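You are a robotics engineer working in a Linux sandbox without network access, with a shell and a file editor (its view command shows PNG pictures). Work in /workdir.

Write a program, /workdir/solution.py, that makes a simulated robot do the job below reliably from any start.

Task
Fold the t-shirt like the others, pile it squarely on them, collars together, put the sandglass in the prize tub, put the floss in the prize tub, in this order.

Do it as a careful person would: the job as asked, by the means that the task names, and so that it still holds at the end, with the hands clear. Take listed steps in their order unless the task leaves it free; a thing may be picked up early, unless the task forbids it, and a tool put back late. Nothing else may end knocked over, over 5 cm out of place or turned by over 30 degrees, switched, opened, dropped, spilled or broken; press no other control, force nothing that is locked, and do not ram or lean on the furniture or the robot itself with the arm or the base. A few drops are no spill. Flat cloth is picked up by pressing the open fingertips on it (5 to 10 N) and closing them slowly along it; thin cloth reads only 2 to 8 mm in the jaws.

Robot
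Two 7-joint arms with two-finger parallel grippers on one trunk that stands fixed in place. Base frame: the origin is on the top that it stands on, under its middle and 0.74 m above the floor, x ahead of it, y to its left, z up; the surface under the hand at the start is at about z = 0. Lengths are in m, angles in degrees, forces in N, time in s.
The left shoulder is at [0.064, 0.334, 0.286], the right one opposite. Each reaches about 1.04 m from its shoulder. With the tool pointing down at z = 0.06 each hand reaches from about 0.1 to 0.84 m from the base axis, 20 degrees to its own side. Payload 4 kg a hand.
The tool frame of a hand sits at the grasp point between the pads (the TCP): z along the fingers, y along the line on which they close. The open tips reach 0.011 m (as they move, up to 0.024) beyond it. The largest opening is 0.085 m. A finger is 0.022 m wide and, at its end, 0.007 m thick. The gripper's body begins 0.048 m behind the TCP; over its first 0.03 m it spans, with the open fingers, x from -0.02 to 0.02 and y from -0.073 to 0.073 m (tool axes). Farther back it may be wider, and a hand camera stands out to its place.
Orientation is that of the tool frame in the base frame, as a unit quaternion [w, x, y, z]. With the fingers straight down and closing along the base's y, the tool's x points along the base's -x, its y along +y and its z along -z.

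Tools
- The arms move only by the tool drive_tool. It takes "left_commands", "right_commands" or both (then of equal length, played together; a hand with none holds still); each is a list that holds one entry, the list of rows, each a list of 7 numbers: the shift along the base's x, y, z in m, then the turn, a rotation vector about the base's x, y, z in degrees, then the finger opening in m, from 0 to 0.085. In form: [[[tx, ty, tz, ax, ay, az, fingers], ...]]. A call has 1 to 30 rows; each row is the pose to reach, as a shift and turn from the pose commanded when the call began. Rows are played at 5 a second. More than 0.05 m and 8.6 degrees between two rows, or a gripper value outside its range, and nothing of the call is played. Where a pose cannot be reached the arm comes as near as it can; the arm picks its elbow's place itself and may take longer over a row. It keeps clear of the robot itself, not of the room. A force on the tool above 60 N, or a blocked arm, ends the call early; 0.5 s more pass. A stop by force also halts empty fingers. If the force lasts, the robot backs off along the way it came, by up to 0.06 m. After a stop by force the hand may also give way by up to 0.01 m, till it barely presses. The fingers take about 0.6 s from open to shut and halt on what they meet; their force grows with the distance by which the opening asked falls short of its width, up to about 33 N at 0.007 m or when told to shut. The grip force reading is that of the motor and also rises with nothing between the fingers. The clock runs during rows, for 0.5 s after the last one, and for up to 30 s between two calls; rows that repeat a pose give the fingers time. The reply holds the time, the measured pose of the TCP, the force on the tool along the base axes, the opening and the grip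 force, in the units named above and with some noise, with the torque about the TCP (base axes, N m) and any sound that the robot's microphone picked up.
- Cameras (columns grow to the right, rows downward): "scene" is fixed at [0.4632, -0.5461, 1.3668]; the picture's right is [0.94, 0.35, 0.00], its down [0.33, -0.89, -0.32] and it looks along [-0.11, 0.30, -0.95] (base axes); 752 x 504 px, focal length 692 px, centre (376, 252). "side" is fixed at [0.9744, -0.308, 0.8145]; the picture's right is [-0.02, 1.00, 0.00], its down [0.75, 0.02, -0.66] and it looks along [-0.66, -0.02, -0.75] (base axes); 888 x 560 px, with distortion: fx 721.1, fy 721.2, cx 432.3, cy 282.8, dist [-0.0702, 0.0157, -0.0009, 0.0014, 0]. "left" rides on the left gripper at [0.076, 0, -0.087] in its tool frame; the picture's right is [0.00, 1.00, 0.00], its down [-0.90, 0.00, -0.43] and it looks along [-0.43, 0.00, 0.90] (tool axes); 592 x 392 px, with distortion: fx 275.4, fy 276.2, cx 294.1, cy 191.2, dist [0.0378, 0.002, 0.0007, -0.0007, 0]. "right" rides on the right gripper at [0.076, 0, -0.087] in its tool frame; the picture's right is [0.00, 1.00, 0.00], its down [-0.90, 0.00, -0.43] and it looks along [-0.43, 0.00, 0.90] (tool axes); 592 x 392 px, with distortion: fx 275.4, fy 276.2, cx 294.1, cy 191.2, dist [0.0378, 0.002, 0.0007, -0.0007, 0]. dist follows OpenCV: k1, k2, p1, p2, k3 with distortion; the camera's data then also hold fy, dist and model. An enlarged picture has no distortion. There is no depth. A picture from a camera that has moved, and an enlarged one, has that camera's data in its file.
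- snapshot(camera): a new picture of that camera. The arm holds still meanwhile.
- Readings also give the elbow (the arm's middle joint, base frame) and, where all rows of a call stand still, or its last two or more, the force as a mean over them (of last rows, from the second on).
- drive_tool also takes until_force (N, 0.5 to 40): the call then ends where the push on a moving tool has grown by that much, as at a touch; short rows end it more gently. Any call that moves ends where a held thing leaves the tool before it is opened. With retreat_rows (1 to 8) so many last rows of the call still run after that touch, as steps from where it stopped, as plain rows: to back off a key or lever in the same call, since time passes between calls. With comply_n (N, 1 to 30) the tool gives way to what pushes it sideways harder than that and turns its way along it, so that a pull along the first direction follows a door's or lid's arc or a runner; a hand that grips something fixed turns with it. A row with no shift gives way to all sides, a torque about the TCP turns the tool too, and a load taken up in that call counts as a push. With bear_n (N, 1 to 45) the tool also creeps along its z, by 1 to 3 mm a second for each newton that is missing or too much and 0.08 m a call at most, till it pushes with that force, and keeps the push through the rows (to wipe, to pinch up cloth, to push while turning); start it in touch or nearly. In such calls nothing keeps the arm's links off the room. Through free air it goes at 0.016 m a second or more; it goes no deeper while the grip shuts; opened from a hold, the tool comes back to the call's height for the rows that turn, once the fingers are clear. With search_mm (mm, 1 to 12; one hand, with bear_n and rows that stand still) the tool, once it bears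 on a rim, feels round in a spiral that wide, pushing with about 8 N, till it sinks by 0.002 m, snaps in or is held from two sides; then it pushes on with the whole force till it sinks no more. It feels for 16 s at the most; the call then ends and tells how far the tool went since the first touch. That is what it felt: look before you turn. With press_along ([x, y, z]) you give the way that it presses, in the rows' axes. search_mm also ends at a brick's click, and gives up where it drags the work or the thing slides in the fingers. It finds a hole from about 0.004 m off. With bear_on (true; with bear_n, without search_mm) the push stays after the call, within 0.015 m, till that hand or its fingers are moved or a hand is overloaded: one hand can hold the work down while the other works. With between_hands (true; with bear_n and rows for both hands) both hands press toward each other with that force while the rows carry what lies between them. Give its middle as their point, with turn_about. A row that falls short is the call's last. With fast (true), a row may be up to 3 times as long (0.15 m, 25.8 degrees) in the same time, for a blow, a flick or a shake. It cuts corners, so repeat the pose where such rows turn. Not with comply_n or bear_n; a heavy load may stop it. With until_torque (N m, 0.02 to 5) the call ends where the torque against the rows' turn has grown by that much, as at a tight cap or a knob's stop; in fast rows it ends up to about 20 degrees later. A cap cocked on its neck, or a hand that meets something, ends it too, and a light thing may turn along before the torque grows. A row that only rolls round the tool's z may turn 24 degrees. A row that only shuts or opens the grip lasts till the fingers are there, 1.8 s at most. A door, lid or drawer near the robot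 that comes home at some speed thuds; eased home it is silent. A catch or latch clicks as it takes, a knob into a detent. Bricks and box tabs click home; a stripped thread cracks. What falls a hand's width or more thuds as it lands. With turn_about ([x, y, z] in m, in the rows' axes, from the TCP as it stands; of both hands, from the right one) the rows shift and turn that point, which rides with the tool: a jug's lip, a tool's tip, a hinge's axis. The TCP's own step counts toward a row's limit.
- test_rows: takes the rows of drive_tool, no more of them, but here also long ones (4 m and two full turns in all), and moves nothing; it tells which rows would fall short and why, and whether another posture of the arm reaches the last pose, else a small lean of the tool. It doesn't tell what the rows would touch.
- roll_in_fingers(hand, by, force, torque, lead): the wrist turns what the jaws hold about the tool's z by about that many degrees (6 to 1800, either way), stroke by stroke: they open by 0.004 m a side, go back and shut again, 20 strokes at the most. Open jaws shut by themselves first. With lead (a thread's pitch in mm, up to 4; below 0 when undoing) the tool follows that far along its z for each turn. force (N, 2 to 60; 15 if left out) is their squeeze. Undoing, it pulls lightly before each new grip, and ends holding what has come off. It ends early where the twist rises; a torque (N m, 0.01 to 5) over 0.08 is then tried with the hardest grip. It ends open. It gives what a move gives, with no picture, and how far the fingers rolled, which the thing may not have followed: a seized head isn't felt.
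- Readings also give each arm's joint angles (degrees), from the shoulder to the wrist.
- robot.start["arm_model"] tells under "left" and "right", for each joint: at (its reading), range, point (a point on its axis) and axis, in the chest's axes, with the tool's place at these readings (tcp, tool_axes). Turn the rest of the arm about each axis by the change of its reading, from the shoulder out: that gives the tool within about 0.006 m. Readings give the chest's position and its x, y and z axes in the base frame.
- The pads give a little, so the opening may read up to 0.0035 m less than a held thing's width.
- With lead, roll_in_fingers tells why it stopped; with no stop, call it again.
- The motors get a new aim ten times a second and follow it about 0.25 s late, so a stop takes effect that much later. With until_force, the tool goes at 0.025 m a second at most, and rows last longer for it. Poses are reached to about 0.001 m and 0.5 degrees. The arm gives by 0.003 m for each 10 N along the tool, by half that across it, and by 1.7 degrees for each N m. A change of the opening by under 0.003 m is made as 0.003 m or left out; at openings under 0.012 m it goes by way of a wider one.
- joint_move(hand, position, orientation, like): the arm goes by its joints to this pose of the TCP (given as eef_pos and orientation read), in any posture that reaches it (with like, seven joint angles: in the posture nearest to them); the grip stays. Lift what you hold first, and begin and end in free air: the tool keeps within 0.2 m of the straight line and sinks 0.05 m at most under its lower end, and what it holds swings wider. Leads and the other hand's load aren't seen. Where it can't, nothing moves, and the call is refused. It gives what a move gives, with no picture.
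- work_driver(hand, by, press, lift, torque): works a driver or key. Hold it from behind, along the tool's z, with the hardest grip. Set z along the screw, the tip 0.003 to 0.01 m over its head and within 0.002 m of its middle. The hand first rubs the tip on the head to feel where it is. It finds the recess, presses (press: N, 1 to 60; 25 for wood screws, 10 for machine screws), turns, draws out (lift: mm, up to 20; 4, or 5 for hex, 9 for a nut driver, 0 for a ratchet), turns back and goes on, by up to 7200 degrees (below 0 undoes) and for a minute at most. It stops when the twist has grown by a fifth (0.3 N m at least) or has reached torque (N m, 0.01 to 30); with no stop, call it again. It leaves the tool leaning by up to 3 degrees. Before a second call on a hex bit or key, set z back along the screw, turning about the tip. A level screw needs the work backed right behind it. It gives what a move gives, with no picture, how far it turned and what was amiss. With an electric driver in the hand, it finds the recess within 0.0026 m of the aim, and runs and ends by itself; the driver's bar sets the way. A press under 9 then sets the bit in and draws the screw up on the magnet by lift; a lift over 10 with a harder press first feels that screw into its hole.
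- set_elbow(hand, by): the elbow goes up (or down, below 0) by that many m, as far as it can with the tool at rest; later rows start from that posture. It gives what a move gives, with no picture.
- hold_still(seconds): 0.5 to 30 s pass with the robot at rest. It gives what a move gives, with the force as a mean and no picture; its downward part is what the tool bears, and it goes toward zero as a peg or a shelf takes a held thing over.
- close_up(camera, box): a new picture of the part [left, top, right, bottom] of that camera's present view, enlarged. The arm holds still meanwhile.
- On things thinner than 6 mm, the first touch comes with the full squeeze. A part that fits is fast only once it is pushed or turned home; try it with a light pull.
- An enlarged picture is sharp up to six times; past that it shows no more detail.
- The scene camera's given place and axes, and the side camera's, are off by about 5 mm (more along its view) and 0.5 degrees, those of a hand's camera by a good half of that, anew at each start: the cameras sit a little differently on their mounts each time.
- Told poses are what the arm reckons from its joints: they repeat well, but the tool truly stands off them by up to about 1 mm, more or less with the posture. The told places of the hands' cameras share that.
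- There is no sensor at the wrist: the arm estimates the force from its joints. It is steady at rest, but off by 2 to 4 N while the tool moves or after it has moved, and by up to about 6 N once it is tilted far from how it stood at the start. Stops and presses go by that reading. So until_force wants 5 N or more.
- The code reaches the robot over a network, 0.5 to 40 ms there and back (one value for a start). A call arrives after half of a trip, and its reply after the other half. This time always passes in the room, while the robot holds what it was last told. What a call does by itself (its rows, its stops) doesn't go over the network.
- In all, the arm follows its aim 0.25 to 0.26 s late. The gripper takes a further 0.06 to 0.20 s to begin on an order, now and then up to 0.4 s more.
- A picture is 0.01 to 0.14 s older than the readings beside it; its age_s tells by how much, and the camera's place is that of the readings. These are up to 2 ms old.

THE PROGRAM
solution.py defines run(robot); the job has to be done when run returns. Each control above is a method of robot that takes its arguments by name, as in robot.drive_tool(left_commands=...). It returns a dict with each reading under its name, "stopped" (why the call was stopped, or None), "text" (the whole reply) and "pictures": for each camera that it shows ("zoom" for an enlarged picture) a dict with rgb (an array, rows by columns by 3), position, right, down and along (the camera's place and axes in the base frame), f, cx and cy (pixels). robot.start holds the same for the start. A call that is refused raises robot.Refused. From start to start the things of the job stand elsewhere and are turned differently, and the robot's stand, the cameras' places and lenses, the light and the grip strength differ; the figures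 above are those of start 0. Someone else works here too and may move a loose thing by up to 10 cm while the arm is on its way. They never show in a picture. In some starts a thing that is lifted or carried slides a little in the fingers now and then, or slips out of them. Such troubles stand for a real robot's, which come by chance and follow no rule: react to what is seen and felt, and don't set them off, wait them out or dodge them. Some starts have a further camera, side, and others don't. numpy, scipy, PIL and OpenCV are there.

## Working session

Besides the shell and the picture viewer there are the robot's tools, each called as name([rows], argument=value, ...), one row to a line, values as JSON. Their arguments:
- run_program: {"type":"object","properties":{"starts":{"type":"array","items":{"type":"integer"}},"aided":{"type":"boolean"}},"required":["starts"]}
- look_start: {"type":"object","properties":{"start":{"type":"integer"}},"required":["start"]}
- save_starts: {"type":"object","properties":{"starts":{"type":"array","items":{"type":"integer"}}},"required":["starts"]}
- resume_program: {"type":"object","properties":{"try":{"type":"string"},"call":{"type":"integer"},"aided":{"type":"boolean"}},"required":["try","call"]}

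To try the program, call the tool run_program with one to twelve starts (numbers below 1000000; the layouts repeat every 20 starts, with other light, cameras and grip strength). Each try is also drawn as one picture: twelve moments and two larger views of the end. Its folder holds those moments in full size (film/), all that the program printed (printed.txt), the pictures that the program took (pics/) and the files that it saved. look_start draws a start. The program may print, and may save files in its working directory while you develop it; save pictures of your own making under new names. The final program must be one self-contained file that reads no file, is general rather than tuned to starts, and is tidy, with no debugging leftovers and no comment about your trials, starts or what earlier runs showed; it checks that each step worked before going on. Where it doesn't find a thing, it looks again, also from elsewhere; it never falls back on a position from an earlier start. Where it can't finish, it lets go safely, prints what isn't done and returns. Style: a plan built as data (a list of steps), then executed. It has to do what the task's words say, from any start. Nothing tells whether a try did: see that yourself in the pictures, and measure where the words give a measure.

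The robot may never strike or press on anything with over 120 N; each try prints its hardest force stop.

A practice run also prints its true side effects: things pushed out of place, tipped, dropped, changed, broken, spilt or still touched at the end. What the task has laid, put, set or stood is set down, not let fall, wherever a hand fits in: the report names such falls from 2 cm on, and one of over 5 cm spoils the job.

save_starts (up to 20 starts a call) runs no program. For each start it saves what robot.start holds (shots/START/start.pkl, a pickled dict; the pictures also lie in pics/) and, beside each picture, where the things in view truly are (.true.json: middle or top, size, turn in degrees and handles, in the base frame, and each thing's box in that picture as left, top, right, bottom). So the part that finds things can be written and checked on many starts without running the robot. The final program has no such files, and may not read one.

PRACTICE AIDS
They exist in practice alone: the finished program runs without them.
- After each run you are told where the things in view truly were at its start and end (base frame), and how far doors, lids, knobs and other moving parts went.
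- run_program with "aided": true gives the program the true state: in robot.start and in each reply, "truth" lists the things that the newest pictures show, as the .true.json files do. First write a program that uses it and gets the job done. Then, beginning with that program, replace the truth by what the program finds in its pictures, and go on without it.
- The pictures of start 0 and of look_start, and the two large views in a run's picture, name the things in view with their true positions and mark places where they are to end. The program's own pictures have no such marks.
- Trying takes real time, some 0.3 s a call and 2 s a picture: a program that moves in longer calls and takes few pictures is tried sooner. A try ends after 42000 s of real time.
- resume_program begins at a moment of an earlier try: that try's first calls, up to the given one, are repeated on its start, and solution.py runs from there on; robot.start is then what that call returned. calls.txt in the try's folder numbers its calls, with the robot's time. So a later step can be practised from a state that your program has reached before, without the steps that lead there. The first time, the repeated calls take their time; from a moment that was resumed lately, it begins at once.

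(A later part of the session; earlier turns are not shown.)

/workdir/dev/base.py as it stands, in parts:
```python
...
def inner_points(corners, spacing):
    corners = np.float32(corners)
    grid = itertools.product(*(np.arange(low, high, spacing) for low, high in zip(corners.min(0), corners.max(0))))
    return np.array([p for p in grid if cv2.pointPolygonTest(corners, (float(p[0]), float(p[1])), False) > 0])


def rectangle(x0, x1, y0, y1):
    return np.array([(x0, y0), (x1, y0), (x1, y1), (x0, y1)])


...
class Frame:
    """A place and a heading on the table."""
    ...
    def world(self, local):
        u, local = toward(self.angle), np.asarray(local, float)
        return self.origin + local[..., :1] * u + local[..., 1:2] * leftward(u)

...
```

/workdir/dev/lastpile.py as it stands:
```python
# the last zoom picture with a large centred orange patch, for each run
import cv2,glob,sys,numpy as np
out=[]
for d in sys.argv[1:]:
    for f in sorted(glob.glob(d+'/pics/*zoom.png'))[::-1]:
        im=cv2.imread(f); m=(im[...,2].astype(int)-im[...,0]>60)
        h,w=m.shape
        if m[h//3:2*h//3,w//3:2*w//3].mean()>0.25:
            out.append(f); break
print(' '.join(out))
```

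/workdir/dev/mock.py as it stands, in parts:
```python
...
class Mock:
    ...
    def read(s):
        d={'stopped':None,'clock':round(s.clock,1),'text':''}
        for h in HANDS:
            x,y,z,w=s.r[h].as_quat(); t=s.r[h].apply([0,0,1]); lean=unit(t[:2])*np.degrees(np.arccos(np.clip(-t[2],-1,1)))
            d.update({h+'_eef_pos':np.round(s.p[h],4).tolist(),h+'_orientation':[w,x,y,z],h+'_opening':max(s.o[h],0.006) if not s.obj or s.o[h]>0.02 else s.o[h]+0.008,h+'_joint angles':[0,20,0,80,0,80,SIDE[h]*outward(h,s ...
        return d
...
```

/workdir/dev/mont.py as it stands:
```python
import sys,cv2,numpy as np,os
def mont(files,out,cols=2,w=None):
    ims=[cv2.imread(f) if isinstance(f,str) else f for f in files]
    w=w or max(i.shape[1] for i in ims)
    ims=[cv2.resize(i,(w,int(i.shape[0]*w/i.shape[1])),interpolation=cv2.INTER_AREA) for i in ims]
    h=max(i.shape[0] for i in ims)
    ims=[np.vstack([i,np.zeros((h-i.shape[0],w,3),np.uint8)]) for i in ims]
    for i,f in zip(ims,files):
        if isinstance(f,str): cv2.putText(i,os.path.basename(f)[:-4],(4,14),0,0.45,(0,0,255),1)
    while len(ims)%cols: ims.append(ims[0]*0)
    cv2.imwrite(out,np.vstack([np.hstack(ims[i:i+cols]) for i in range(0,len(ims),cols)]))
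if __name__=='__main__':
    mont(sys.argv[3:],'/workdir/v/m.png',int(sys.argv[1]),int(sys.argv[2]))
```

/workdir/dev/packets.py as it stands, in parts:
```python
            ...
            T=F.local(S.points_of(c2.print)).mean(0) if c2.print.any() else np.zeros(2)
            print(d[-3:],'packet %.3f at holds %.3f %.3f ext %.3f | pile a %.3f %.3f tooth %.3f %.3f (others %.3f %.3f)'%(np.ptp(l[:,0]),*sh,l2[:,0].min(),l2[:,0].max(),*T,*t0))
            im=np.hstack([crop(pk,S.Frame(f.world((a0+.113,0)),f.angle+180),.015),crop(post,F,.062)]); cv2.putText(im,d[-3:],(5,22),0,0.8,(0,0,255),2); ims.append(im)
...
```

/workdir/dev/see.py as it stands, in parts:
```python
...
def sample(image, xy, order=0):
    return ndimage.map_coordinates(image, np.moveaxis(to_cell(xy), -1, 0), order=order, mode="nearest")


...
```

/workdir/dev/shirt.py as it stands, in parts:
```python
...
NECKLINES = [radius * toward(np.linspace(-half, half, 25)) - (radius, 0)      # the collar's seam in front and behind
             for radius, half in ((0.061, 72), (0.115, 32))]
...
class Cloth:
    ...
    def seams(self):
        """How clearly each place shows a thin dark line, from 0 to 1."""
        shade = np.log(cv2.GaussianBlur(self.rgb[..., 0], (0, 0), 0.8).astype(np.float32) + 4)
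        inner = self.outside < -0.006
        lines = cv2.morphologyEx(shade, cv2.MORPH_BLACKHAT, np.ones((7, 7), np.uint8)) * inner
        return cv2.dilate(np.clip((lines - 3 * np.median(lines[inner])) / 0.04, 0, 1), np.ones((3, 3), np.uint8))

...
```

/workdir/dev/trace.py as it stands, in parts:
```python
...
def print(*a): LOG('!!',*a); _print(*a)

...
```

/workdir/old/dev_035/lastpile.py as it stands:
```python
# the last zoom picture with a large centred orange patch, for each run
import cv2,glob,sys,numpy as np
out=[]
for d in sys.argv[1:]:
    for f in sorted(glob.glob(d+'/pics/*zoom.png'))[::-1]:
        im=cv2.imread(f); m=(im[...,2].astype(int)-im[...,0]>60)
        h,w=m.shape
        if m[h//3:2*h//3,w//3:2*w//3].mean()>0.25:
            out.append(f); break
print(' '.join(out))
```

run_program(starts=[261,265,266,268,270,271,272,274,275,276,278,279])

```text
start 261: the program ran to its end; ended at 306 s after 186 calls; force stops 0; side effects: none; picture: runs/040_start261/film.png
truly, at the start (base frame, m): orange t-shirt middle [0.467, 0.021, 0.032], its own corners (two of the hem, then the upper outer ends) [[0.546, 0.025, 0.001], [0.474, 0.017, 0.001], [0.418, 0.119, 0.001], [0.522, -0.056, 0.001]], the middle of its top edge [0.383, 0.043, 0.005], 21% lying open; sandglass middle [0.606, -0.323, 0.041], turned -90.0 degrees; prize tub top [0.454, -0.288, 0.006], turned 106.0 degrees; floss middle [0.605, -0.385, 0.027], turned -90.0 degrees; prize tub middle [0.454, -0.288, 0.019], turned 106.0 degrees; white gift tray middle [0.605, -0.357, 0.006], turned -90.0 degrees
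truly, at the end (base frame, m): orange t-shirt middle [0.539, 0.48, 0.066], its own corners (two of the hem, then the upper outer ends) [[0.434, 0.45, 0.056], [0.436, 0.513, 0.062], [0.547, 0.496, 0.057], [0.513, 0.535, 0.065]], the middle of its top edge [0.433, 0.473, 0.059], 25% lying open; sandglass middle [0.429, -0.263, 0.041], turned 106.0 degrees; prize tub top [0.454, -0.288, 0.006], turned 106.0 degrees; floss middle [0.468, -0.305, 0.027], turned -74.0 degrees; folded orange t-shirt middle [0.524, 0.476, 0.041], turned 92.0 degrees; prize tub middle [0.454, -0.288, 0.019], turned 106.0 degrees; folded orange t-shirt middle [0.526, 0.472, 0.02], turned 89.0 degrees; white pile board middle [0.536, 0.472, 0.005], turned 90.0 degrees; white gift tray middle [0.605, -0.357, 0.006], turned -90.0 degrees

start 265: the program ran to its end; ended at 394 s after 250 calls; force stops 0; side effects: none; picture: runs/040_start265/film.png
truly, at the start (base frame, m): orange t-shirt middle [0.37, -0.033, 0.035], its own corners (two of the hem, then the upper outer ends) [[0.363, -0.077, 0.001], [0.343, -0.027, 0.002], [0.361, 0.083, 0.001], [0.428, -0.073, 0.001]], the middle of its top edge [0.371, -0.003, 0.056], 18% lying open; sandglass middle [0.515, -0.373, 0.041], turned 57.0 degrees; prize tub top [0.368, -0.311, 0.006], turned 89.0 degrees; floss middle [0.548, -0.321, 0.027], turned 57.0 degrees; white gift tray middle [0.533, -0.345, 0.006], turned 57.0 degrees; prize tub middle [0.368, -0.311, 0.019], turned 89.0 degrees
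truly, at the end (base frame, m): orange t-shirt middle [0.487, 0.42, 0.065], its own corners (two of the hem, then the upper outer ends) [[0.389, 0.383, 0.066], [0.391, 0.448, 0.06], [0.481, 0.429, 0.057], [0.485, 0.402, 0.076]], the middle of its top edge [0.375, 0.419, 0.054], 26% lying open; sandglass middle [0.345, -0.279, 0.041], turned 88.0 degrees; prize tub top [0.368, -0.311, 0.006], turned 89.0 degrees; floss middle [0.371, -0.334, 0.015], turned 179.0 degrees; folded orange t-shirt middle [0.472, 0.42, 0.041], turned 88.0 degrees; folded orange t-shirt middle [0.474, 0.419, 0.02], turned 86.0 degrees; white pile board middle [0.481, 0.416, 0.005], turned 87.0 degrees; white gift tray middle [0.533, -0.345, 0.006], turned 57.0 degrees; prize tub middle [0.368, -0.311, 0.019], turned 89.0 degrees
put the floss in the prize tub: the floss slipped from the fingers

start 266: the program ran to its end; ended at 300 s after 187 calls; force stops 0; side effects: none; picture: runs/040_start266/film.png
truly, at the start (base frame, m): orange t-shirt middle [0.467, -0.029, 0.032], its own corners (two of the hem, then the upper outer ends) [[0.546, -0.025, 0.001], [0.474, -0.033, 0.001], [0.418, 0.069, 0.001], [0.522, -0.106, 0.001]], the middle of its top edge [0.383, -0.007, 0.005], 21% lying open; sandglass middle [0.62, -0.336, 0.041], turned -88.0 degrees; prize tub top [0.421, -0.337, 0.006], turned 87.0 degrees; floss middle [0.622, -0.398, 0.027], turned -88.0 degrees; white gift tray middle [0.621, -0.37, 0.006], turned -88.0 degrees; prize tub middle [0.421, -0.337, 0.019], turned 87.0 degrees; folded orange t-shirt middle [0.498, 0.37, 0.041], turned 65.0 degrees
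truly, at the end (base frame, m): orange t-shirt middle [0.509, 0.37, 0.066], its own corners (two of the hem, then the upper outer ends) [[0.402, 0.367, 0.062], [0.426, 0.432, 0.062], [0.546, 0.385, 0.062], [0.519, 0.357, 0.08]], the middle of its top edge [0.405, 0.419, 0.061], 26% lying open; sandglass middle [0.407, -0.314, 0.041], turned 87.0 degrees; prize tub top [0.421, -0.337, 0.006], turned 87.0 degrees; floss middle [0.429, -0.359, 0.027], turned -93.0 degrees; folded orange t-shirt middle [0.487, 0.377, 0.041], turned 64.0 degrees; folded orange t-shirt middle [0.489, 0.368, 0.02], turned 62.0 degrees; prize tub middle [0.421, -0.337, 0.019], turned 87.0 degrees; white pile board middle [0.499, 0.366, 0.005], turned 64.0 degrees; white gift tray middle [0.621, -0.37, 0.006], turned -88.0 degrees

start 268: the program ran to its end; ended at 508 s after 326 calls; force stops 0; side effects: none; picture: runs/040_start268/film.png
truly, at the start (base frame, m): orange t-shirt middle [0.473, -0.011, 0.032], its own corners (two of the hem, then the upper outer ends) [[0.394, -0.015, 0.001], [0.466, -0.007, 0.001], [0.522, -0.109, 0.001], [0.418, 0.066, 0.001]], the middle of its top edge [0.557, -0.033, 0.005], 20% lying open; sandglass middle [0.595, -0.368, 0.041], turned 50.0 degrees; prize tub top [0.437, -0.35, 0.006], turned 99.0 degrees; floss middle [0.635, -0.321, 0.027], turned 50.0 degrees; prize tub middle [0.437, -0.35, 0.019], turned 99.0 degrees; white gift tray middle [0.617, -0.342, 0.006], turned 50.0 degrees
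truly, at the end (base frame, m): orange t-shirt middle [0.507, 0.396, 0.066], its own corners (two of the hem, then the upper outer ends) [[0.415, 0.378, 0.064], [0.439, 0.406, 0.068], [0.486, 0.438, 0.064], [0.471, 0.416, 0.081]], the middle of its top edge [0.402, 0.395, 0.057], 26% lying open; sandglass middle [0.422, -0.324, 0.041], turned -82.0 degrees; prize tub top [0.437, -0.35, 0.006], turned 99.0 degrees; floss middle [0.452, -0.365, 0.027], turned -81.0 degrees; folded orange t-shirt middle [0.496, 0.4, 0.041], turned 85.0 degrees; folded orange t-shirt middle [0.498, 0.401, 0.02], turned 82.0 degrees; prize tub middle [0.437, -0.35, 0.019], turned 99.0 degrees; white pile board middle [0.508, 0.394, 0.005], turned 84.0 degrees; white gift tray middle [0.617, -0.342, 0.006], turned 50.0 degrees
truly, parts that move: locker six door turns from 0 (shut) to 88 (open) degrees: 0 at the start, 0 to 0 on the way, 0 at the end

start 270: the program ran to its end; ended at 345 s after 217 calls; force stops 0; side effects: none; picture: runs/040_start270/film.png
truly, at the start (base frame, m): orange t-shirt middle [0.47, -0.033, 0.035], its own corners (two of the hem, then the upper outer ends) [[0.463, -0.077, 0.001], [0.443, -0.027, 0.002], [0.461, 0.083, 0.001], [0.528, -0.073, 0.001]], the middle of its top edge [0.471, -0.003, 0.056], 18% lying open; sandglass middle [0.63, -0.298, 0.041], turned 146.0 degrees; prize tub top [0.425, -0.341, 0.006], turned 104.0 degrees; floss middle [0.579, -0.263, 0.027], turned 146.0 degrees; prize tub middle [0.425, -0.341, 0.019], turned 104.0 degrees; white gift tray middle [0.602, -0.279, 0.006], turned 146.0 degrees; folded orange t-shirt middle [0.483, 0.369, 0.041], turned 66.0 degrees; folded orange t-shirt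 middle [0.484, 0.36, 0.02], turned 64.0 degrees
truly, at the end (base frame, m): orange t-shirt middle [0.488, 0.37, 0.065], its own corners (two of the hem, then the upper outer ends) [[0.397, 0.38, 0.062], [0.429, 0.433, 0.064], [0.498, 0.396, 0.065], [0.441, 0.322, 0.062]], the middle of its top edge [0.389, 0.418, 0.064], 27% lying open; sandglass middle [0.413, -0.371, 0.041], turned 103.0 degrees; prize tub top [0.425, -0.341, 0.006], turned 104.0 degrees; floss middle [0.426, -0.32, 0.027], turned 104.0 degrees; folded orange t-shirt middle [0.474, 0.374, 0.041], turned 67.0 degrees; folded orange t-shirt middle [0.476, 0.365, 0.02], turned 65.0 degrees; prize tub middle [0.425, -0.341, 0.019], turned 104.0 degrees; white pile board middle [0.484, 0.365, 0.005], turned 65.0 degrees; white gift tray middle [0.602, -0.279, 0.006], turned 146.0 degrees
fold in its right side: the fold is out of reach

start 271: the program ran to its end; ended at 330 s after 192 calls; force stops 0; side effects: none; picture: runs/040_start271/film.png
truly, at the start (base frame, m): orange t-shirt middle [0.47, 0.043, 0.035], its own corners (two of the hem, then the upper outer ends) [[0.477, 0.087, 0.001], [0.497, 0.037, 0.002], [0.479, -0.073, 0.001], [0.412, 0.083, 0.001]], the middle of its top edge [0.469, 0.013, 0.056], 19% lying open; sandglass middle [0.605, -0.257, 0.041], turned -84.0 degrees; prize tub top [0.463, -0.288, 0.006], turned 92.0 degrees; floss middle [0.612, -0.319, 0.027], turned -84.0 degrees; prize tub middle [0.463, -0.288, 0.019], turned 92.0 degrees; white gift tray middle [0.609, -0.291, 0.006], turned -84.0 degrees
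truly, at the end (base frame, m): orange t-shirt middle [0.5, 0.417, 0.065], its own corners (two of the hem, then the upper outer ends) [[0.391, 0.403, 0.062], [0.406, 0.467, 0.062], [0.506, 0.446, 0.066], [0.472, 0.369, 0.061]], the middle of its top edge [0.398, 0.442, 0.06], 27% lying open; sandglass middle [0.447, -0.262, 0.041], turned -88.0 degrees; prize tub top [0.463, -0.288, 0.006], turned 92.0 degrees; floss middle [0.473, -0.305, 0.027], turned 92.0 degrees; folded orange t-shirt middle [0.484, 0.422, 0.041], turned 77.0 degrees; folded orange t-shirt middle [0.486, 0.42, 0.02], turned 74.0 degrees; white pile board middle [0.493, 0.416, 0.005], turned 75.0 degrees; prize tub middle [0.463, -0.288, 0.019], turned 92.0 degrees; white gift tray middle [0.609, -0.291, 0.006], turned -84.0 degrees
truly, parts that move: locker six door turns from 0 (shut) to 88 (open) degrees: 0 at the start, 0 to 0 on the way, 0 at the end

start 272: the program ran to its end; ended at 324 s after 192 calls; force stops 0; side effects: none; picture: runs/040_start272/film.png
truly, at the start (base frame, m): orange t-shirt middle [0.367, -0.079, 0.032], its own corners (two of the hem, then the upper outer ends) [[0.446, -0.075, 0.001], [0.374, -0.083, 0.001], [0.318, 0.019, 0.001], [0.422, -0.156, 0.001]], the middle of its top edge [0.283, -0.057, 0.005], 21% lying open; sandglass middle [0.501, -0.4, 0.041], turned -66.0 degrees; prize tub top [0.327, -0.398, 0.006], turned 94.0 degrees; floss middle [0.526, -0.457, 0.027], turned -66.0 degrees; white gift tray middle [0.515, -0.431, 0.006], turned -66.0 degrees; prize tub middle [0.327, -0.398, 0.019], turned 94.0 degrees
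truly, at the end (base frame, m): orange t-shirt middle [0.411, 0.328, 0.064], its own corners (two of the hem, then the upper outer ends) [[0.316, 0.271, 0.065], [0.315, 0.328, 0.064], [0.405, 0.343, 0.057], [0.367, 0.337, 0.072]], the middle of its top edge [0.307, 0.318, 0.06], 27% lying open; sandglass middle [0.304, -0.375, 0.041], turned -86.0 degrees; prize tub top [0.327, -0.398, 0.006], turned 94.0 degrees; floss middle [0.335, -0.418, 0.027], turned -86.0 degrees; folded orange t-shirt middle [0.396, 0.327, 0.041], turned 96.0 degrees; folded orange t-shirt middle [0.396, 0.321, 0.02], turned 93.0 degrees; white pile board middle [0.408, 0.324, 0.005], turned 94.0 degrees; white gift tray middle [0.515, -0.431, 0.006], turned -66.0 degrees; prize tub middle [0.327, -0.398, 0.019], turned 94.0 degrees

start 274: the program ran to its end; ended at 297 s after 184 calls; force stops 0; side effects: none; picture: runs/040_start274/film.png
truly, at the start (base frame, m): orange t-shirt middle [0.47, 0.017, 0.035], its own corners (two of the hem, then the upper outer ends) [[0.463, -0.027, 0.001], [0.443, 0.023, 0.002], [0.461, 0.133, 0.001], [0.528, -0.023, 0.001]], the middle of its top edge [0.471, 0.047, 0.056], 18% lying open; sandglass middle [0.607, -0.319, 0.041], turned -43.0 degrees; prize tub top [0.436, -0.283, 0.006], turned 89.0 degrees; floss middle [0.653, -0.361, 0.027], turned -43.0 degrees; prize tub middle [0.436, -0.283, 0.019], turned 89.0 degrees; white gift tray middle [0.632, -0.342, 0.006], turned -43.0 degrees
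truly, at the end (base frame, m): orange t-shirt middle [0.517, 0.422, 0.065], its own corners (two of the hem, then the upper outer ends) [[0.445, 0.338, 0.062], [0.425, 0.397, 0.065], [0.479, 0.451, 0.063], [0.54, 0.408, 0.057]], the middle of its top edge [0.421, 0.368, 0.057], 26% lying open; sandglass middle [0.416, -0.254, 0.041], turned 89.0 degrees; prize tub top [0.436, -0.283, 0.006], turned 89.0 degrees; floss middle [0.442, -0.301, 0.027], turned 89.0 degrees; folded orange t-shirt middle [0.505, 0.415, 0.041], turned 120.0 degrees; folded orange t-shirt middle [0.509, 0.416, 0.02], turned 118.0 degrees; prize tub middle [0.436, -0.283, 0.019], turned 89.0 degrees; white pile board middle [0.517, 0.418, 0.005], turned 119.0 degrees; white gift tray middle [0.632, -0.342, 0.006], turned -43.0 degrees

start 275: the program ran to its end; ended at 247 s after 163 calls; force stops 0; side effects: none; picture: runs/040_start275/film.png
truly, at the start (base frame, m): orange t-shirt middle [0.473, -0.011, 0.032], its own corners (two of the hem, then the upper outer ends) [[0.394, -0.015, 0.001], [0.466, -0.007, 0.001], [0.522, -0.109, 0.001], [0.418, 0.066, 0.001]], the middle of its top edge [0.557, -0.033, 0.005], 20% lying open; sandglass middle [0.574, -0.329, 0.041], turned 83.0 degrees; prize tub top [0.448, -0.286, 0.006], turned 86.0 degrees; floss middle [0.582, -0.267, 0.027], turned 83.0 degrees; prize tub middle [0.448, -0.286, 0.019], turned 86.0 degrees; white gift tray middle [0.578, -0.295, 0.006], turned 83.0 degrees
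truly, at the end (base frame, m): orange t-shirt middle [0.547, 0.425, 0.065], its own corners (two of the hem, then the upper outer ends) [[0.459, 0.372, 0.062], [0.446, 0.435, 0.065], [0.542, 0.449, 0.057], [0.547, 0.374, 0.061]], the middle of its top edge [0.439, 0.42, 0.059], 26% lying open; sandglass middle [0.429, -0.311, 0.041], turned 86.0 degrees; prize tub top [0.448, -0.286, 0.006], turned 86.0 degrees; floss middle [0.456, -0.266, 0.027], turned 87.0 degrees; folded orange t-shirt middle [0.528, 0.423, 0.041], turned 100.0 degrees; folded orange t-shirt middle [0.529, 0.413, 0.02], turned 98.0 degrees; prize tub middle [0.448, -0.286, 0.019], turned 86.0 degrees; white pile board middle [0.538, 0.42, 0.005], turned 98.0 degrees; white gift tray middle [0.578, -0.295, 0.006], turned 83.0 degrees

start 276: the program ran to its end; ended at 270 s after 176 calls; force stops 0; side effects: none; picture: runs/040_start276/film.png
truly, at the start (base frame, m): orange t-shirt middle [0.423, -0.011, 0.032], its own corners (two of the hem, then the upper outer ends) [[0.344, -0.015, 0.001], [0.416, -0.007, 0.001], [0.472, -0.109, 0.001], [0.368, 0.066, 0.001]], the middle of its top edge [0.507, -0.033, 0.005], 20% lying open; sandglass middle [0.585, -0.325, 0.041], turned -98.0 degrees; prize tub top [0.405, -0.319, 0.006], turned 55.0 degrees; floss middle [0.575, -0.386, 0.027], turned -98.0 degrees; prize tub middle [0.405, -0.319, 0.019], turned 55.0 degrees; white gift tray middle [0.58, -0.358, 0.006], turned -98.0 degrees
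truly, at the end (base frame, m): orange t-shirt middle [0.435, 0.388, 0.065], its own corners (two of the hem, then the upper outer ends) [[0.332, 0.361, 0.062], [0.346, 0.419, 0.063], [0.42, 0.446, 0.062], [0.443, 0.354, 0.064]], the middle of its top edge [0.339, 0.394, 0.066], 26% lying open; sandglass middle [0.38, -0.333, 0.041], turned -125.0 degrees; prize tub top [0.405, -0.319, 0.006], turned 55.0 degrees; floss middle [0.421, -0.303, 0.027], turned -126.0 degrees; folded orange t-shirt middle [0.412, 0.383, 0.041], turned 87.0 degrees; folded orange t-shirt middle [0.414, 0.383, 0.02], turned 85.0 degrees; white pile board middle [0.422, 0.379, 0.005], turned 85.0 degrees; prize tub middle [0.405, -0.319, 0.019], turned 55.0 degrees; white gift tray middle [0.58, -0.358, 0.006], turned -98.0 degrees

start 278: the program ran to its end; ended at 364 s after 224 calls; force stops 0; side effects: none; picture: runs/040_start278/film.png
truly, at the start (base frame, m): orange t-shirt middle [0.47, 0.043, 0.035], its own corners (two of the hem, then the upper outer ends) [[0.477, 0.087, 0.001], [0.497, 0.037, 0.002], [0.479, -0.073, 0.001], [0.412, 0.083, 0.001]], the middle of its top edge [0.469, 0.013, 0.056], 19% lying open; sandglass middle [0.583, -0.316, 0.041], turned 19.0 degrees; prize tub top [0.451, -0.251, 0.006], turned 79.0 degrees; floss middle [0.641, -0.296, 0.027], turned 19.0 degrees; prize tub middle [0.451, -0.251, 0.019], turned 79.0 degrees; white gift tray middle [0.615, -0.305, 0.006], turned 19.0 degrees
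truly, at the end (base frame, m): orange t-shirt middle [0.499, 0.481, 0.065], its own corners (two of the hem, then the upper outer ends) [[0.401, 0.442, 0.062], [0.396, 0.497, 0.068], [0.497, 0.5, 0.06], [0.508, 0.434, 0.06]], the middle of its top edge [0.39, 0.475, 0.057], 25% lying open; sandglass middle [0.438, -0.219, 0.041], turned 73.0 degrees; prize tub top [0.451, -0.251, 0.006], turned 79.0 degrees; floss middle [0.453, -0.269, 0.027], turned 79.0 degrees; folded orange t-shirt middle [0.484, 0.482, 0.041], turned 97.0 degrees; folded orange t-shirt middle [0.484, 0.475, 0.02], turned 94.0 degrees; prize tub middle [0.451, -0.251, 0.019], turned 79.0 degrees; white pile board middle [0.493, 0.479, 0.005], turned 95.0 degrees; white gift tray middle [0.615, -0.305, 0.006], turned 19.0 degrees
truly, parts that move: locker six door turns from 0 (shut) to 88 (open) degrees: 0 at the start, 0 to 0 on the way, 0 at the end

start 279: the program ran to its end; ended at 638 s after 377 calls; force stops 0; side effects: none; picture: runs/040_start279/film.png
truly, at the start (base frame, m): orange t-shirt middle [0.47, 0.017, 0.035], its own corners (two of the hem, then the upper outer ends) [[0.463, -0.027, 0.001], [0.443, 0.023, 0.002], [0.461, 0.133, 0.001], [0.528, -0.023, 0.001]], the middle of its top edge [0.471, 0.047, 0.056], 18% lying open; sandglass middle [0.656, -0.346, 0.041], turned -140.0 degrees; prize tub top [0.456, -0.236, 0.006], turned 88.0 degrees; floss middle [0.609, -0.386, 0.027], turned -140.0 degrees; white gift tray middle [0.63, -0.368, 0.006], turned -140.0 degrees; prize tub middle [0.456, -0.236, 0.019], turned 88.0 degrees
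truly, at the end (base frame, m): orange t-shirt middle [0.571, 0.426, 0.064], its own corners (two of the hem, then the upper outer ends) [[0.461, 0.384, 0.064], [0.468, 0.468, 0.07], [0.554, 0.452, 0.056], [0.571, 0.408, 0.057]], the middle of its top edge [0.472, 0.429, 0.061], 27% lying open; sandglass middle [0.44, -0.21, 0.041], turned -94.0 degrees; prize tub top [0.456, -0.236, 0.006], turned 88.0 degrees; floss middle [0.464, -0.257, 0.027], turned -93.0 degrees; folded orange t-shirt middle [0.56, 0.426, 0.041], turned 87.0 degrees; folded orange t-shirt middle [0.561, 0.425, 0.02], turned 85.0 degrees; prize tub middle [0.456, -0.236, 0.019], turned 88.0 degrees; white pile board middle [0.581, 0.422, 0.005], turned 87.0 degrees; white gift tray middle [0.63, -0.368, 0.006], turned -140.0 degrees
truly, parts that move: locker six door turns from 0 (shut) to 88 (open) degrees: 0 at the start, 0 to 0 on the way, 0 at the end
lay it on the pile: the folded shirt does not lie square
spread the t-shirt face down: the shirt had to be taken off the pile
```

```bash
cd /workdir; md5sum solution.py; python3 dev/meas.py 040 261:0.524,0.476,92,0.536,0.472 265:0.472,0.42,88,0.481,0.416 266:0.487,0.377,64,0.499,0.366 268:0.496,0.4,85,0.508,0.394 270:0.474,0.374,67,0.484,0.365 271:0.484,0.422,77,0.493,0.416 272:0.396,0.327,96,0.408,0.324 274:0.505,0.415,120,0.517,0.418 275:0.528,0.423,100,0.538,0.42 276:0.412,0.383,87,0.422,0.379 278:0.484,0.482,97,0.493,0.479 279:0.56,0.426,87,0.581,0.422 | grep beyond; cp v/m.png v/m1.png; python3 dev/packets.py runs/040_*; cp v/m.png v/m2.png
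```

```text
e094035650a9723e479fae5dab3a5004  solution.py
261 board 0.250 0.220 True bias [0.004 0.004] beyond pile edges (mm): collar -10 fold 1 right -3 left 0
265 board 0.250 0.220 True bias [ 0.001 -0.006] beyond pile edges (mm): collar -6 fold 4 right 0 left 1
266 board 0.250 0.220 True bias [ 0.003 -0.001] beyond pile edges (mm): collar -10 fold 9 right -5 left 5
268 board 0.250 0.220 True bias [-0.    -0.001] beyond pile edges (mm): collar -4 fold -3 right 3 left -5
270 board 0.250 0.220 True bias [ 0.002 -0.   ] beyond pile edges (mm): collar 0 fold 3 right -3 left 7
271 board 0.250 0.220 True bias [ 0.002 -0.003] beyond pile edges (mm): collar -10 fold 3 right 3 left -1
272 board 0.250 0.220 True bias [-0.001 -0.   ] beyond pile edges (mm): collar -9 fold 4 right 4 left 3
274 board 0.250 0.220 True bias [0.001 0.001] beyond pile edges (mm): collar -5 fold -2 right -1 left -2
275 board 0.250 0.220 True bias [-0.    -0.005] beyond pile edges (mm): collar -11 fold 6 right 2 left -1
276 board 0.250 0.220 True bias [ 0.005 -0.004] beyond pile edges (mm): collar -9 fold 8 right -2 left 8
278 board 0.250 0.220 True bias [-0.    -0.002] beyond pile edges (mm): collar -10 fold 0 right 3 left -5
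279 board 0.250 0.220 True bias [ 0.006 -0.002] beyond pile edges (mm): collar -7 fold -3 right 5 left 1
261 packet 0.227 at holds 0.220 0.213 ext 0.222 | pile a -0.115 0.105 tooth 0.037 -0.004 (others 0.035 -0.002)
265 packet 0.234 at holds 0.225 0.221 ext 0.228 | pile a -0.115 0.109 tooth 0.036 0.007 (others 0.035 -0.002)
266 packet 0.230 at holds 0.227 0.214 ext 0.225 | pile a -0.119 0.108 tooth 0.037 0.007 (others 0.036 -0.002)
268 packet 0.225 at holds 0.214 0.219 ext 0.220 | pile a -0.122 0.100 tooth 0.026 0.003 (others 0.036 -0.002)
270 packet 0.232 at holds 0.228 0.220 ext 0.227 | pile a -0.126 0.106 tooth 0.024 0.010 (others 0.036 -0.002)
271 packet 0.228 at holds 0.225 0.217 ext 0.223 | pile a -0.113 0.107 tooth 0.037 0.007 (others 0.036 -0.003)
272 packet 0.228 at holds 0.223 0.216 ext 0.222 | pile a -0.116 0.108 tooth 0.034 0.006 (others 0.035 -0.002)
274 packet 0.232 at holds 0.220 0.224 ext 0.227 | pile a -0.118 0.103 tooth 0.033 -0.001 (others 0.036 -0.002)
275 packet 0.235 at holds 0.232 0.220 ext 0.230 | pile a -0.112 0.113 tooth 0.037 0.008 (others 0.036 -0.002)
276 packet 0.231 at holds 0.221 0.225 ext 0.226 | pile a -0.114 0.113 tooth 0.046 -0.000 (others 0.036 -0.002)
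278 packet 0.231 at holds 0.225 0.221 ext 0.225 | pile a -0.112 0.107 tooth 0.035 0.006 (others 0.036 -0.002)
279 packet 0.223 at holds 0.206 0.218 ext 0.217 | pile a -0.118 0.103 tooth 0.040 -0.011 (others 0.035 -0.002)
279 packet 0.222 at holds 0.218 0.209 ext 0.217 | pile a -0.115 0.104 tooth 0.039 0.005 (others 0.036 -0.002)
```

View /workdir/v/m1.png

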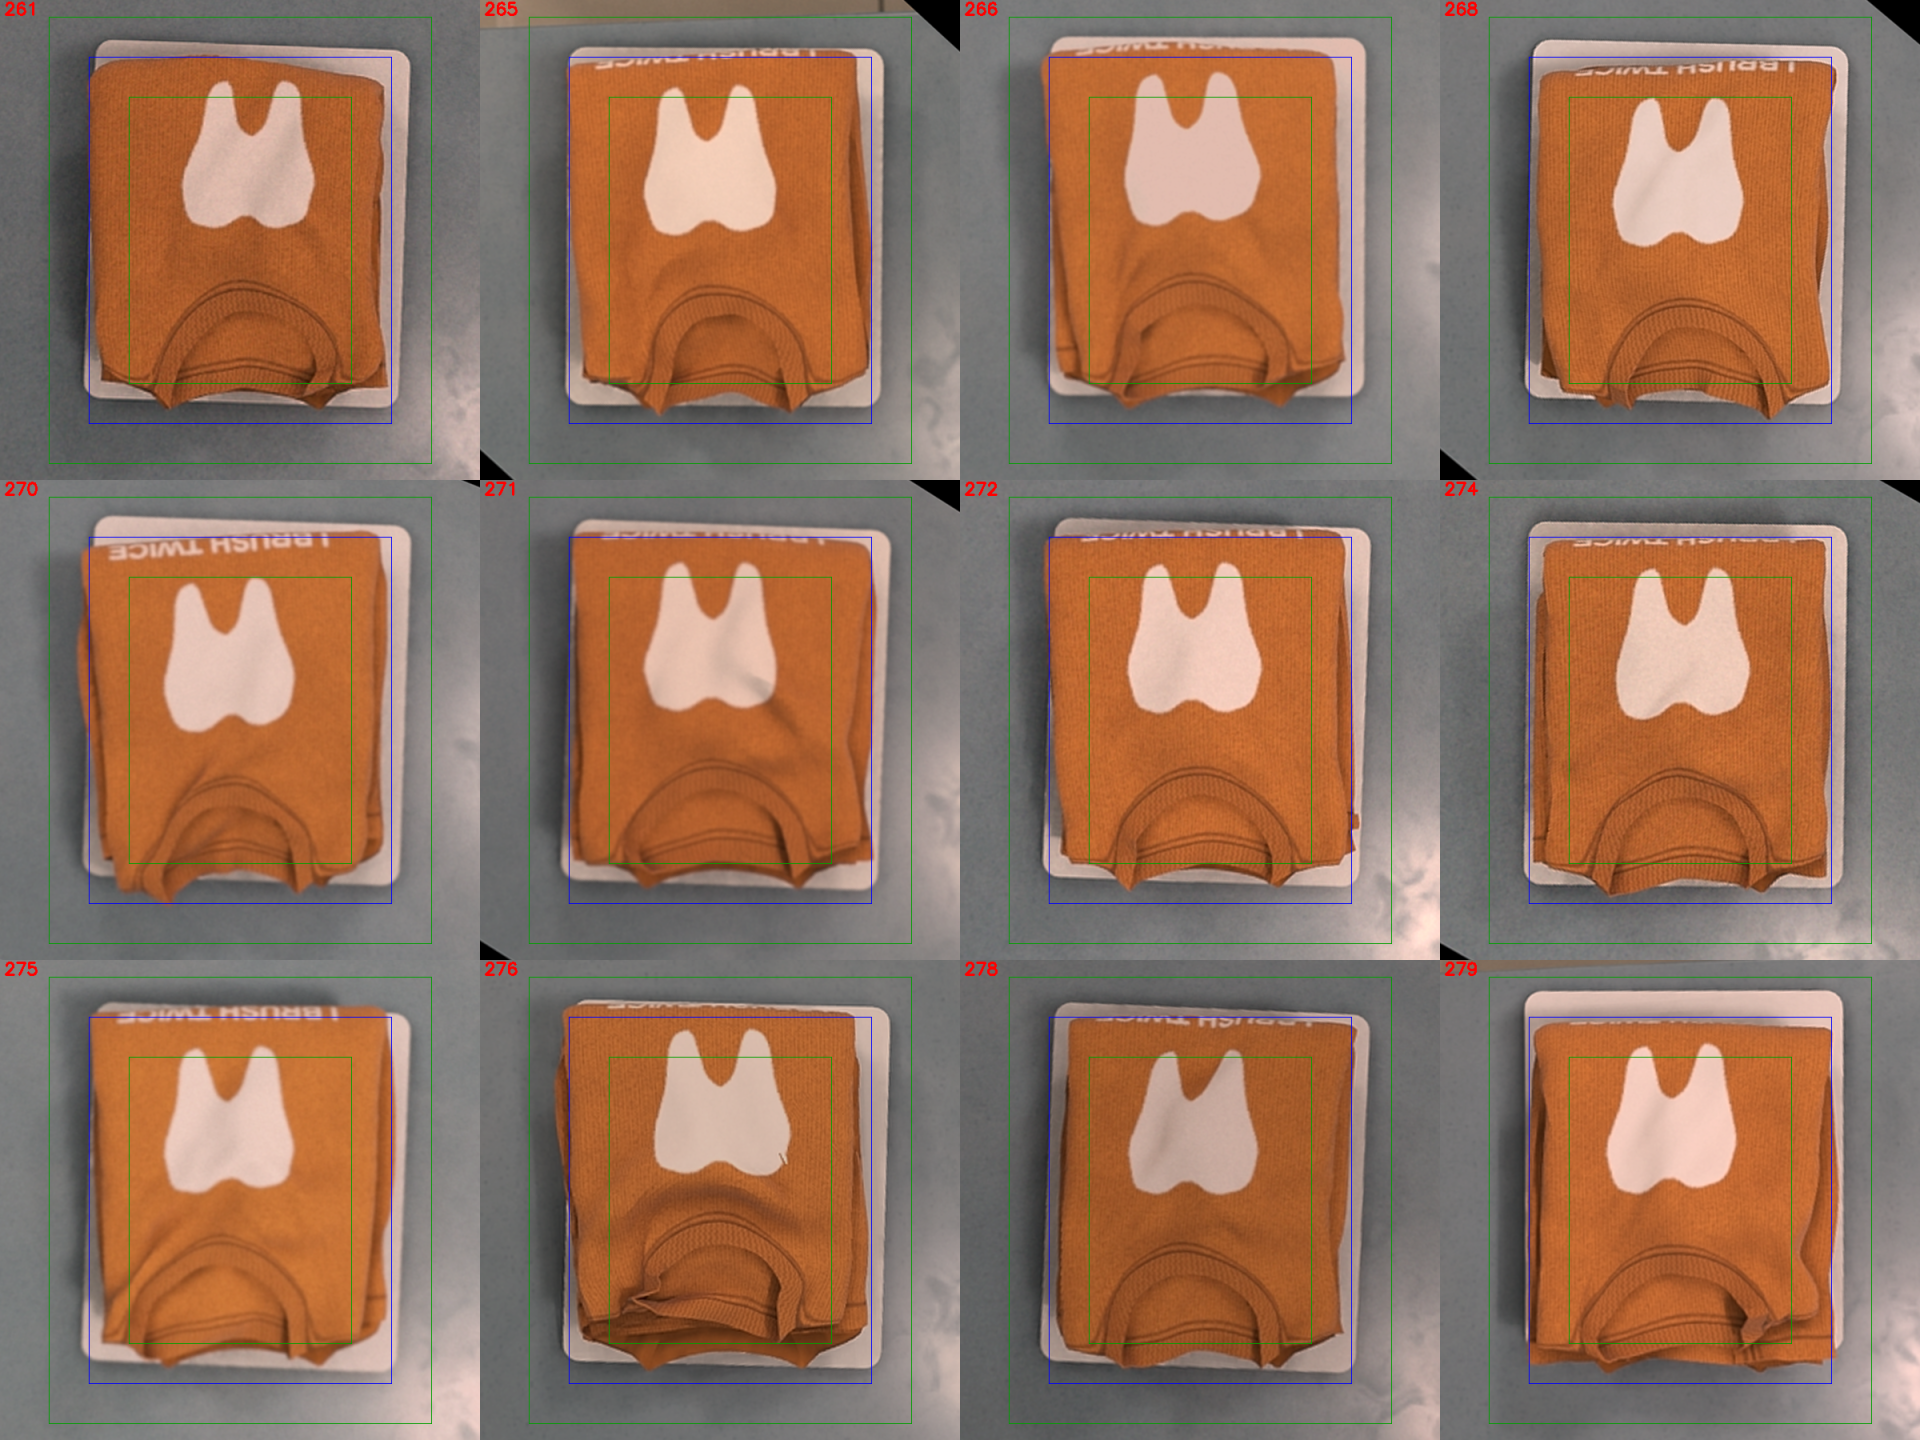

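View /workdir/v/m2.png

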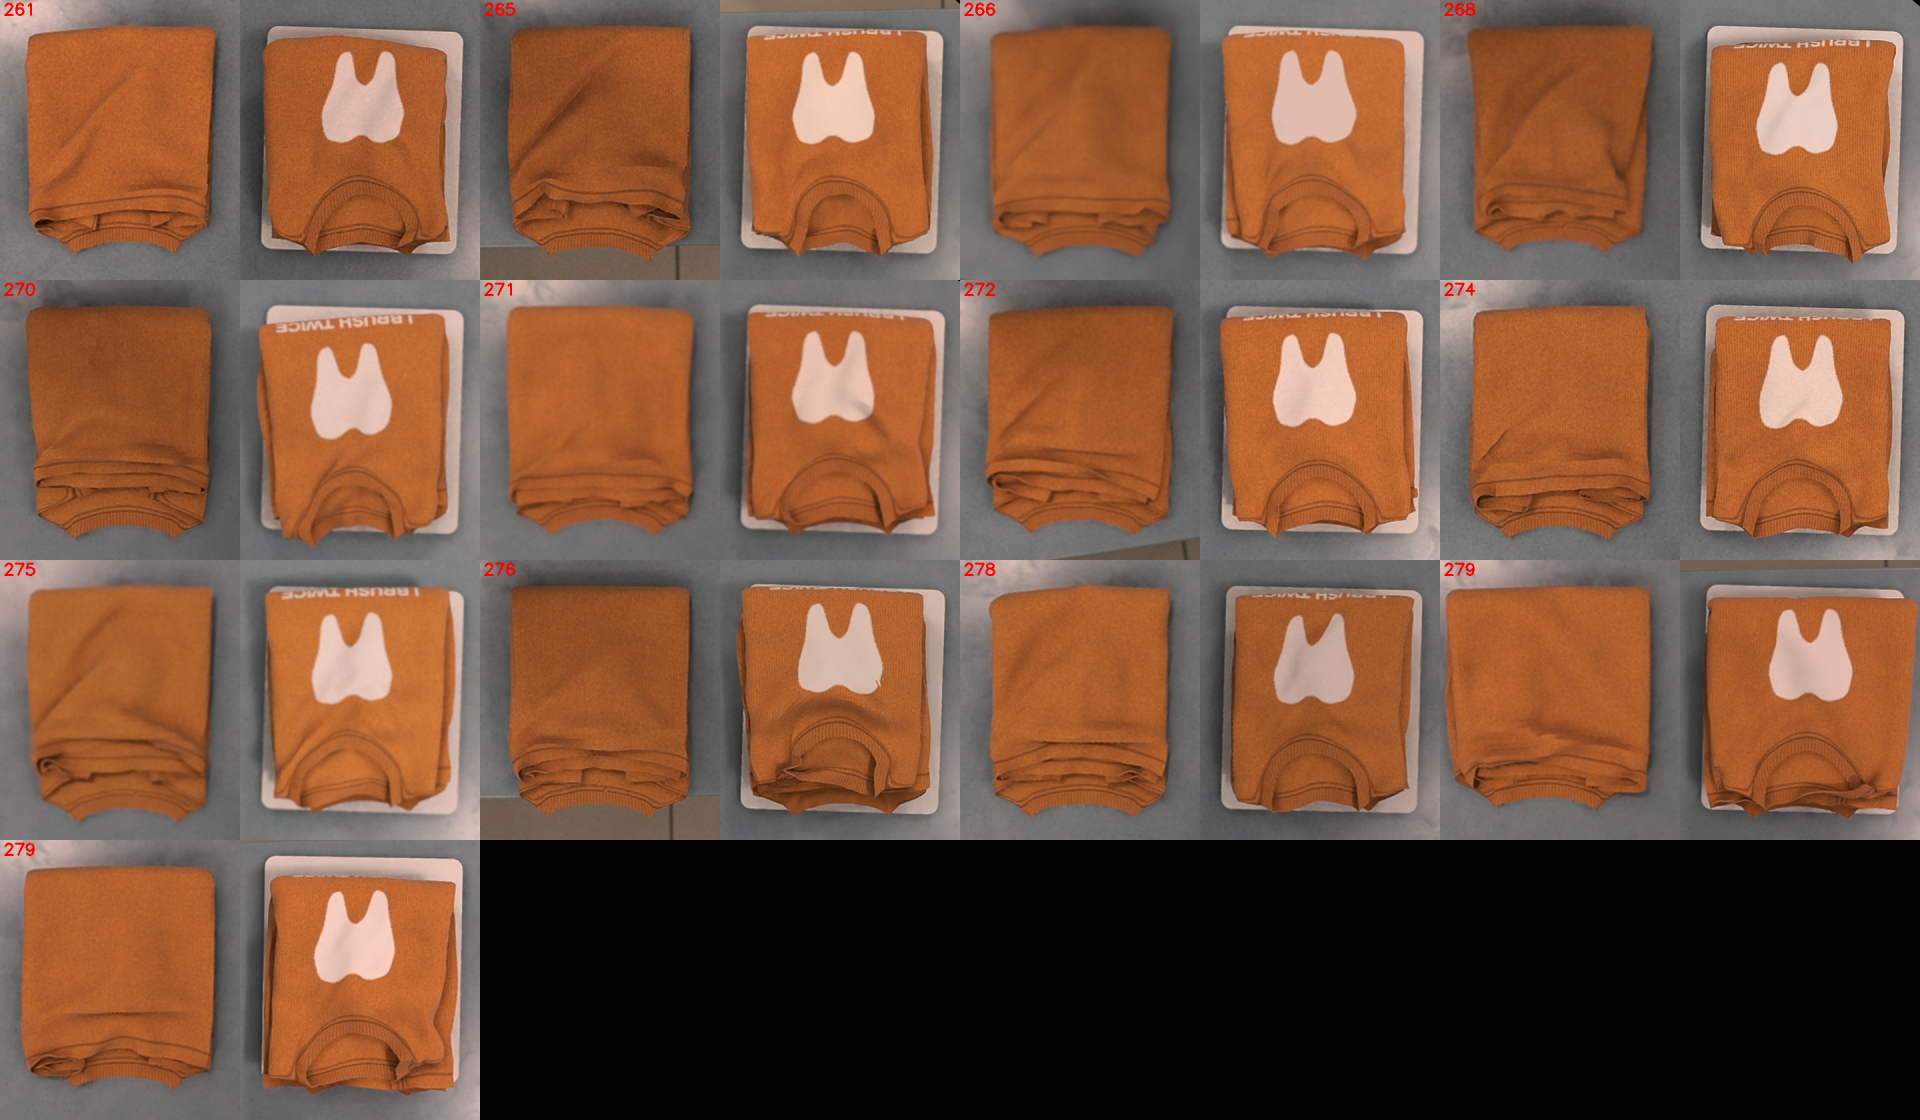

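```bash
cd /workdir && python3 - <<'E'
s=open('dev/packets.py').read()
s=s.replace("            print(d[-3:],'packet","""            P=S.inner_points(S.rectangle(-0.07,0.03,-0.04,0.04),0.002); sm=c2.seams()
            sc=np.max([S.sample(sm,S.Frame(F.world(P)[:,None],F.angle+tn).world(S.NECKLINES[0])).mean(1) for tn in range(-12,13,6)],0)
            print(d[-3:],'neck %.3f %.3f score %.2f'%(*(P[np.argmax(sc)]+(0.008,0)),sc.max()),end='  ')
            print(d[-3:],'packet""")
open('dev/packets.py','w').write(s)
E
python3 dev/packets.py runs/035_* runs/040_* | cut -c1-36,88-; for r in 040_start276 035_start245; do python3 - $r <<'E'
import sys
L=[l.split() for l in open(f'/workdir/runs/{sys.argv[1]}/calls.txt') if l[0].isdigit()]
n=[l[3] for l in L]
pat=['drive_tool']*5+['test_rows']
for i in range(len(n)-12):
    if n[i:i+6]==pat and float(L[i+3][1])-float(L[i+2][1])>5.5 and float(L[i+2][1])-float(L[i+1][1])<3.9:
        print(' | '.join(f'{l[0]} {l[1]} {l[3]}' for l in L[i-1:i+13]))
E
done; python3 dev/lastpile.py runs/040_start276; ls runs/040_start276/pics | grep -E '1[2-6]._zoom.png'
```

```text
240 neck -0.044 0.018 score 0.92  24e a -0.117 0.100 tooth 0.027 -0.001 (others 0.035 -0.002)
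241 neck -0.020 -0.010 score 1.00  2le a -0.113 0.104 tooth 0.000 0.000 (others 0.036 -0.002)
241 neck -0.016 -0.024 score 1.00  2le a -0.109 0.105 tooth 0.000 0.000 (others 0.036 -0.002)
241 neck -0.030 -0.010 score 0.96  2le a -0.114 0.103 tooth 0.042 0.003 (others 0.036 -0.002)
242 neck -0.038 -0.016 score 1.00  2le a -0.117 0.102 tooth 0.034 -0.002 (others 0.036 -0.002)
243 neck -0.036 0.002 score 0.97  24e a -0.113 0.110 tooth 0.037 0.007 (others 0.036 -0.002)
244 neck -0.040 0.008 score 0.86  24e a -0.115 0.103 tooth 0.031 -0.005 (others 0.036 -0.001)
245 neck -0.018 -0.010 score 0.99  2le a -0.113 0.109 tooth 0.053 -0.010 (others 0.035 -0.002)
247 neck -0.028 -0.014 score 0.93  2le a -0.112 0.108 tooth 0.046 -0.003 (others 0.036 -0.003)
249 neck -0.044 -0.004 score 0.92  2le a -0.122 0.099 tooth 0.028 -0.011 (others 0.035 -0.002)
250 neck -0.056 -0.008 score 0.66  2le a -0.137 0.097 tooth 0.015 -0.011 (others 0.036 -0.002)
250 neck -0.036 -0.010 score 1.00  2le a -0.119 0.102 tooth 0.037 -0.002 (others 0.035 -0.002)
253 neck -0.030 0.006 score 1.00  25e a -0.115 0.108 tooth 0.045 -0.009 (others 0.036 -0.002)
255 neck -0.018 -0.006 score 0.95  2le a -0.116 0.110 tooth 0.048 -0.021 (others 0.036 -0.003)
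255 neck -0.036 -0.020 score 1.00  2le a -0.113 0.105 tooth 0.037 -0.013 (others 0.036 -0.002)
257 neck -0.030 0.000 score 0.98  25e a -0.114 0.106 tooth 0.041 -0.000 (others 0.036 -0.002)
261 neck -0.036 0.008 score 1.00  26e a -0.115 0.105 tooth 0.037 -0.004 (others 0.035 -0.002)
265 neck -0.036 -0.002 score 0.85  2le a -0.115 0.109 tooth 0.036 0.007 (others 0.035 -0.002)
266 neck -0.034 0.004 score 0.91  26e a -0.119 0.108 tooth 0.037 0.007 (others 0.036 -0.002)
268 neck -0.046 -0.016 score 0.93  2le a -0.122 0.100 tooth 0.026 0.003 (others 0.036 -0.002)
270 neck -0.046 0.004 score 0.78  27e a -0.126 0.106 tooth 0.024 0.010 (others 0.036 -0.002)
271 neck -0.034 -0.010 score 1.00  2le a -0.113 0.107 tooth 0.037 0.007 (others 0.036 -0.003)
272 neck -0.038 -0.012 score 0.96  2le a -0.116 0.108 tooth 0.034 0.006 (others 0.035 -0.002)
274 neck -0.038 0.014 score 1.00  27e a -0.118 0.103 tooth 0.033 -0.001 (others 0.036 -0.002)
275 neck -0.030 0.024 score 0.91  27e a -0.112 0.113 tooth 0.037 0.008 (others 0.036 -0.002)
276 neck -0.018 0.016 score 0.92  27e a -0.114 0.113 tooth 0.046 -0.000 (others 0.036 -0.002)
278 neck -0.034 -0.008 score 1.00  2le a -0.112 0.107 tooth 0.035 0.006 (others 0.036 -0.002)
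279 neck -0.032 -0.008 score 0.91  2le a -0.118 0.103 tooth 0.040 -0.011 (others 0.035 -0.002)
279 neck -0.034 -0.008 score 1.00  2le a -0.115 0.104 tooth 0.039 0.005 (others 0.036 -0.002)
106 173.6 test_rows | 107 175.2 drive_tool | 108 178.4 drive_tool | 109 181.1 drive_tool | 110 187.0 drive_tool | 111 191.1 drive_tool | 112 191.1 test_rows | 113 194.9 drive_tool | 114 197.0 set_elbow | 115 200.2 drive_tool | 116 200.2 test_rows | 117 202.5 drive_tool | 118 204.3 set_elbow | 119 204.3 close_up
127 207.2 test_rows | 128 208.3 drive_tool | 129 210.8 drive_tool | 130 214.2 drive_tool | 131 220.3 drive_tool | 132 224.2 drive_tool | 133 224.2 test_rows | 134 227.9 drive_tool | 135 231.0 drive_tool | 136 231.1 test_rows | 137 232.7 drive_tool | 138 232.7 close_up | 139 233.0 test_rows | 140 235.7 drive_tool
runs/040_start276/pics/144_zoom.png
121_zoom.png
124_zoom.png
144_zoom.png
151_zoom.png
154_zoom.png
157_zoom.png
161_zoom.png
168_zoom.png
```

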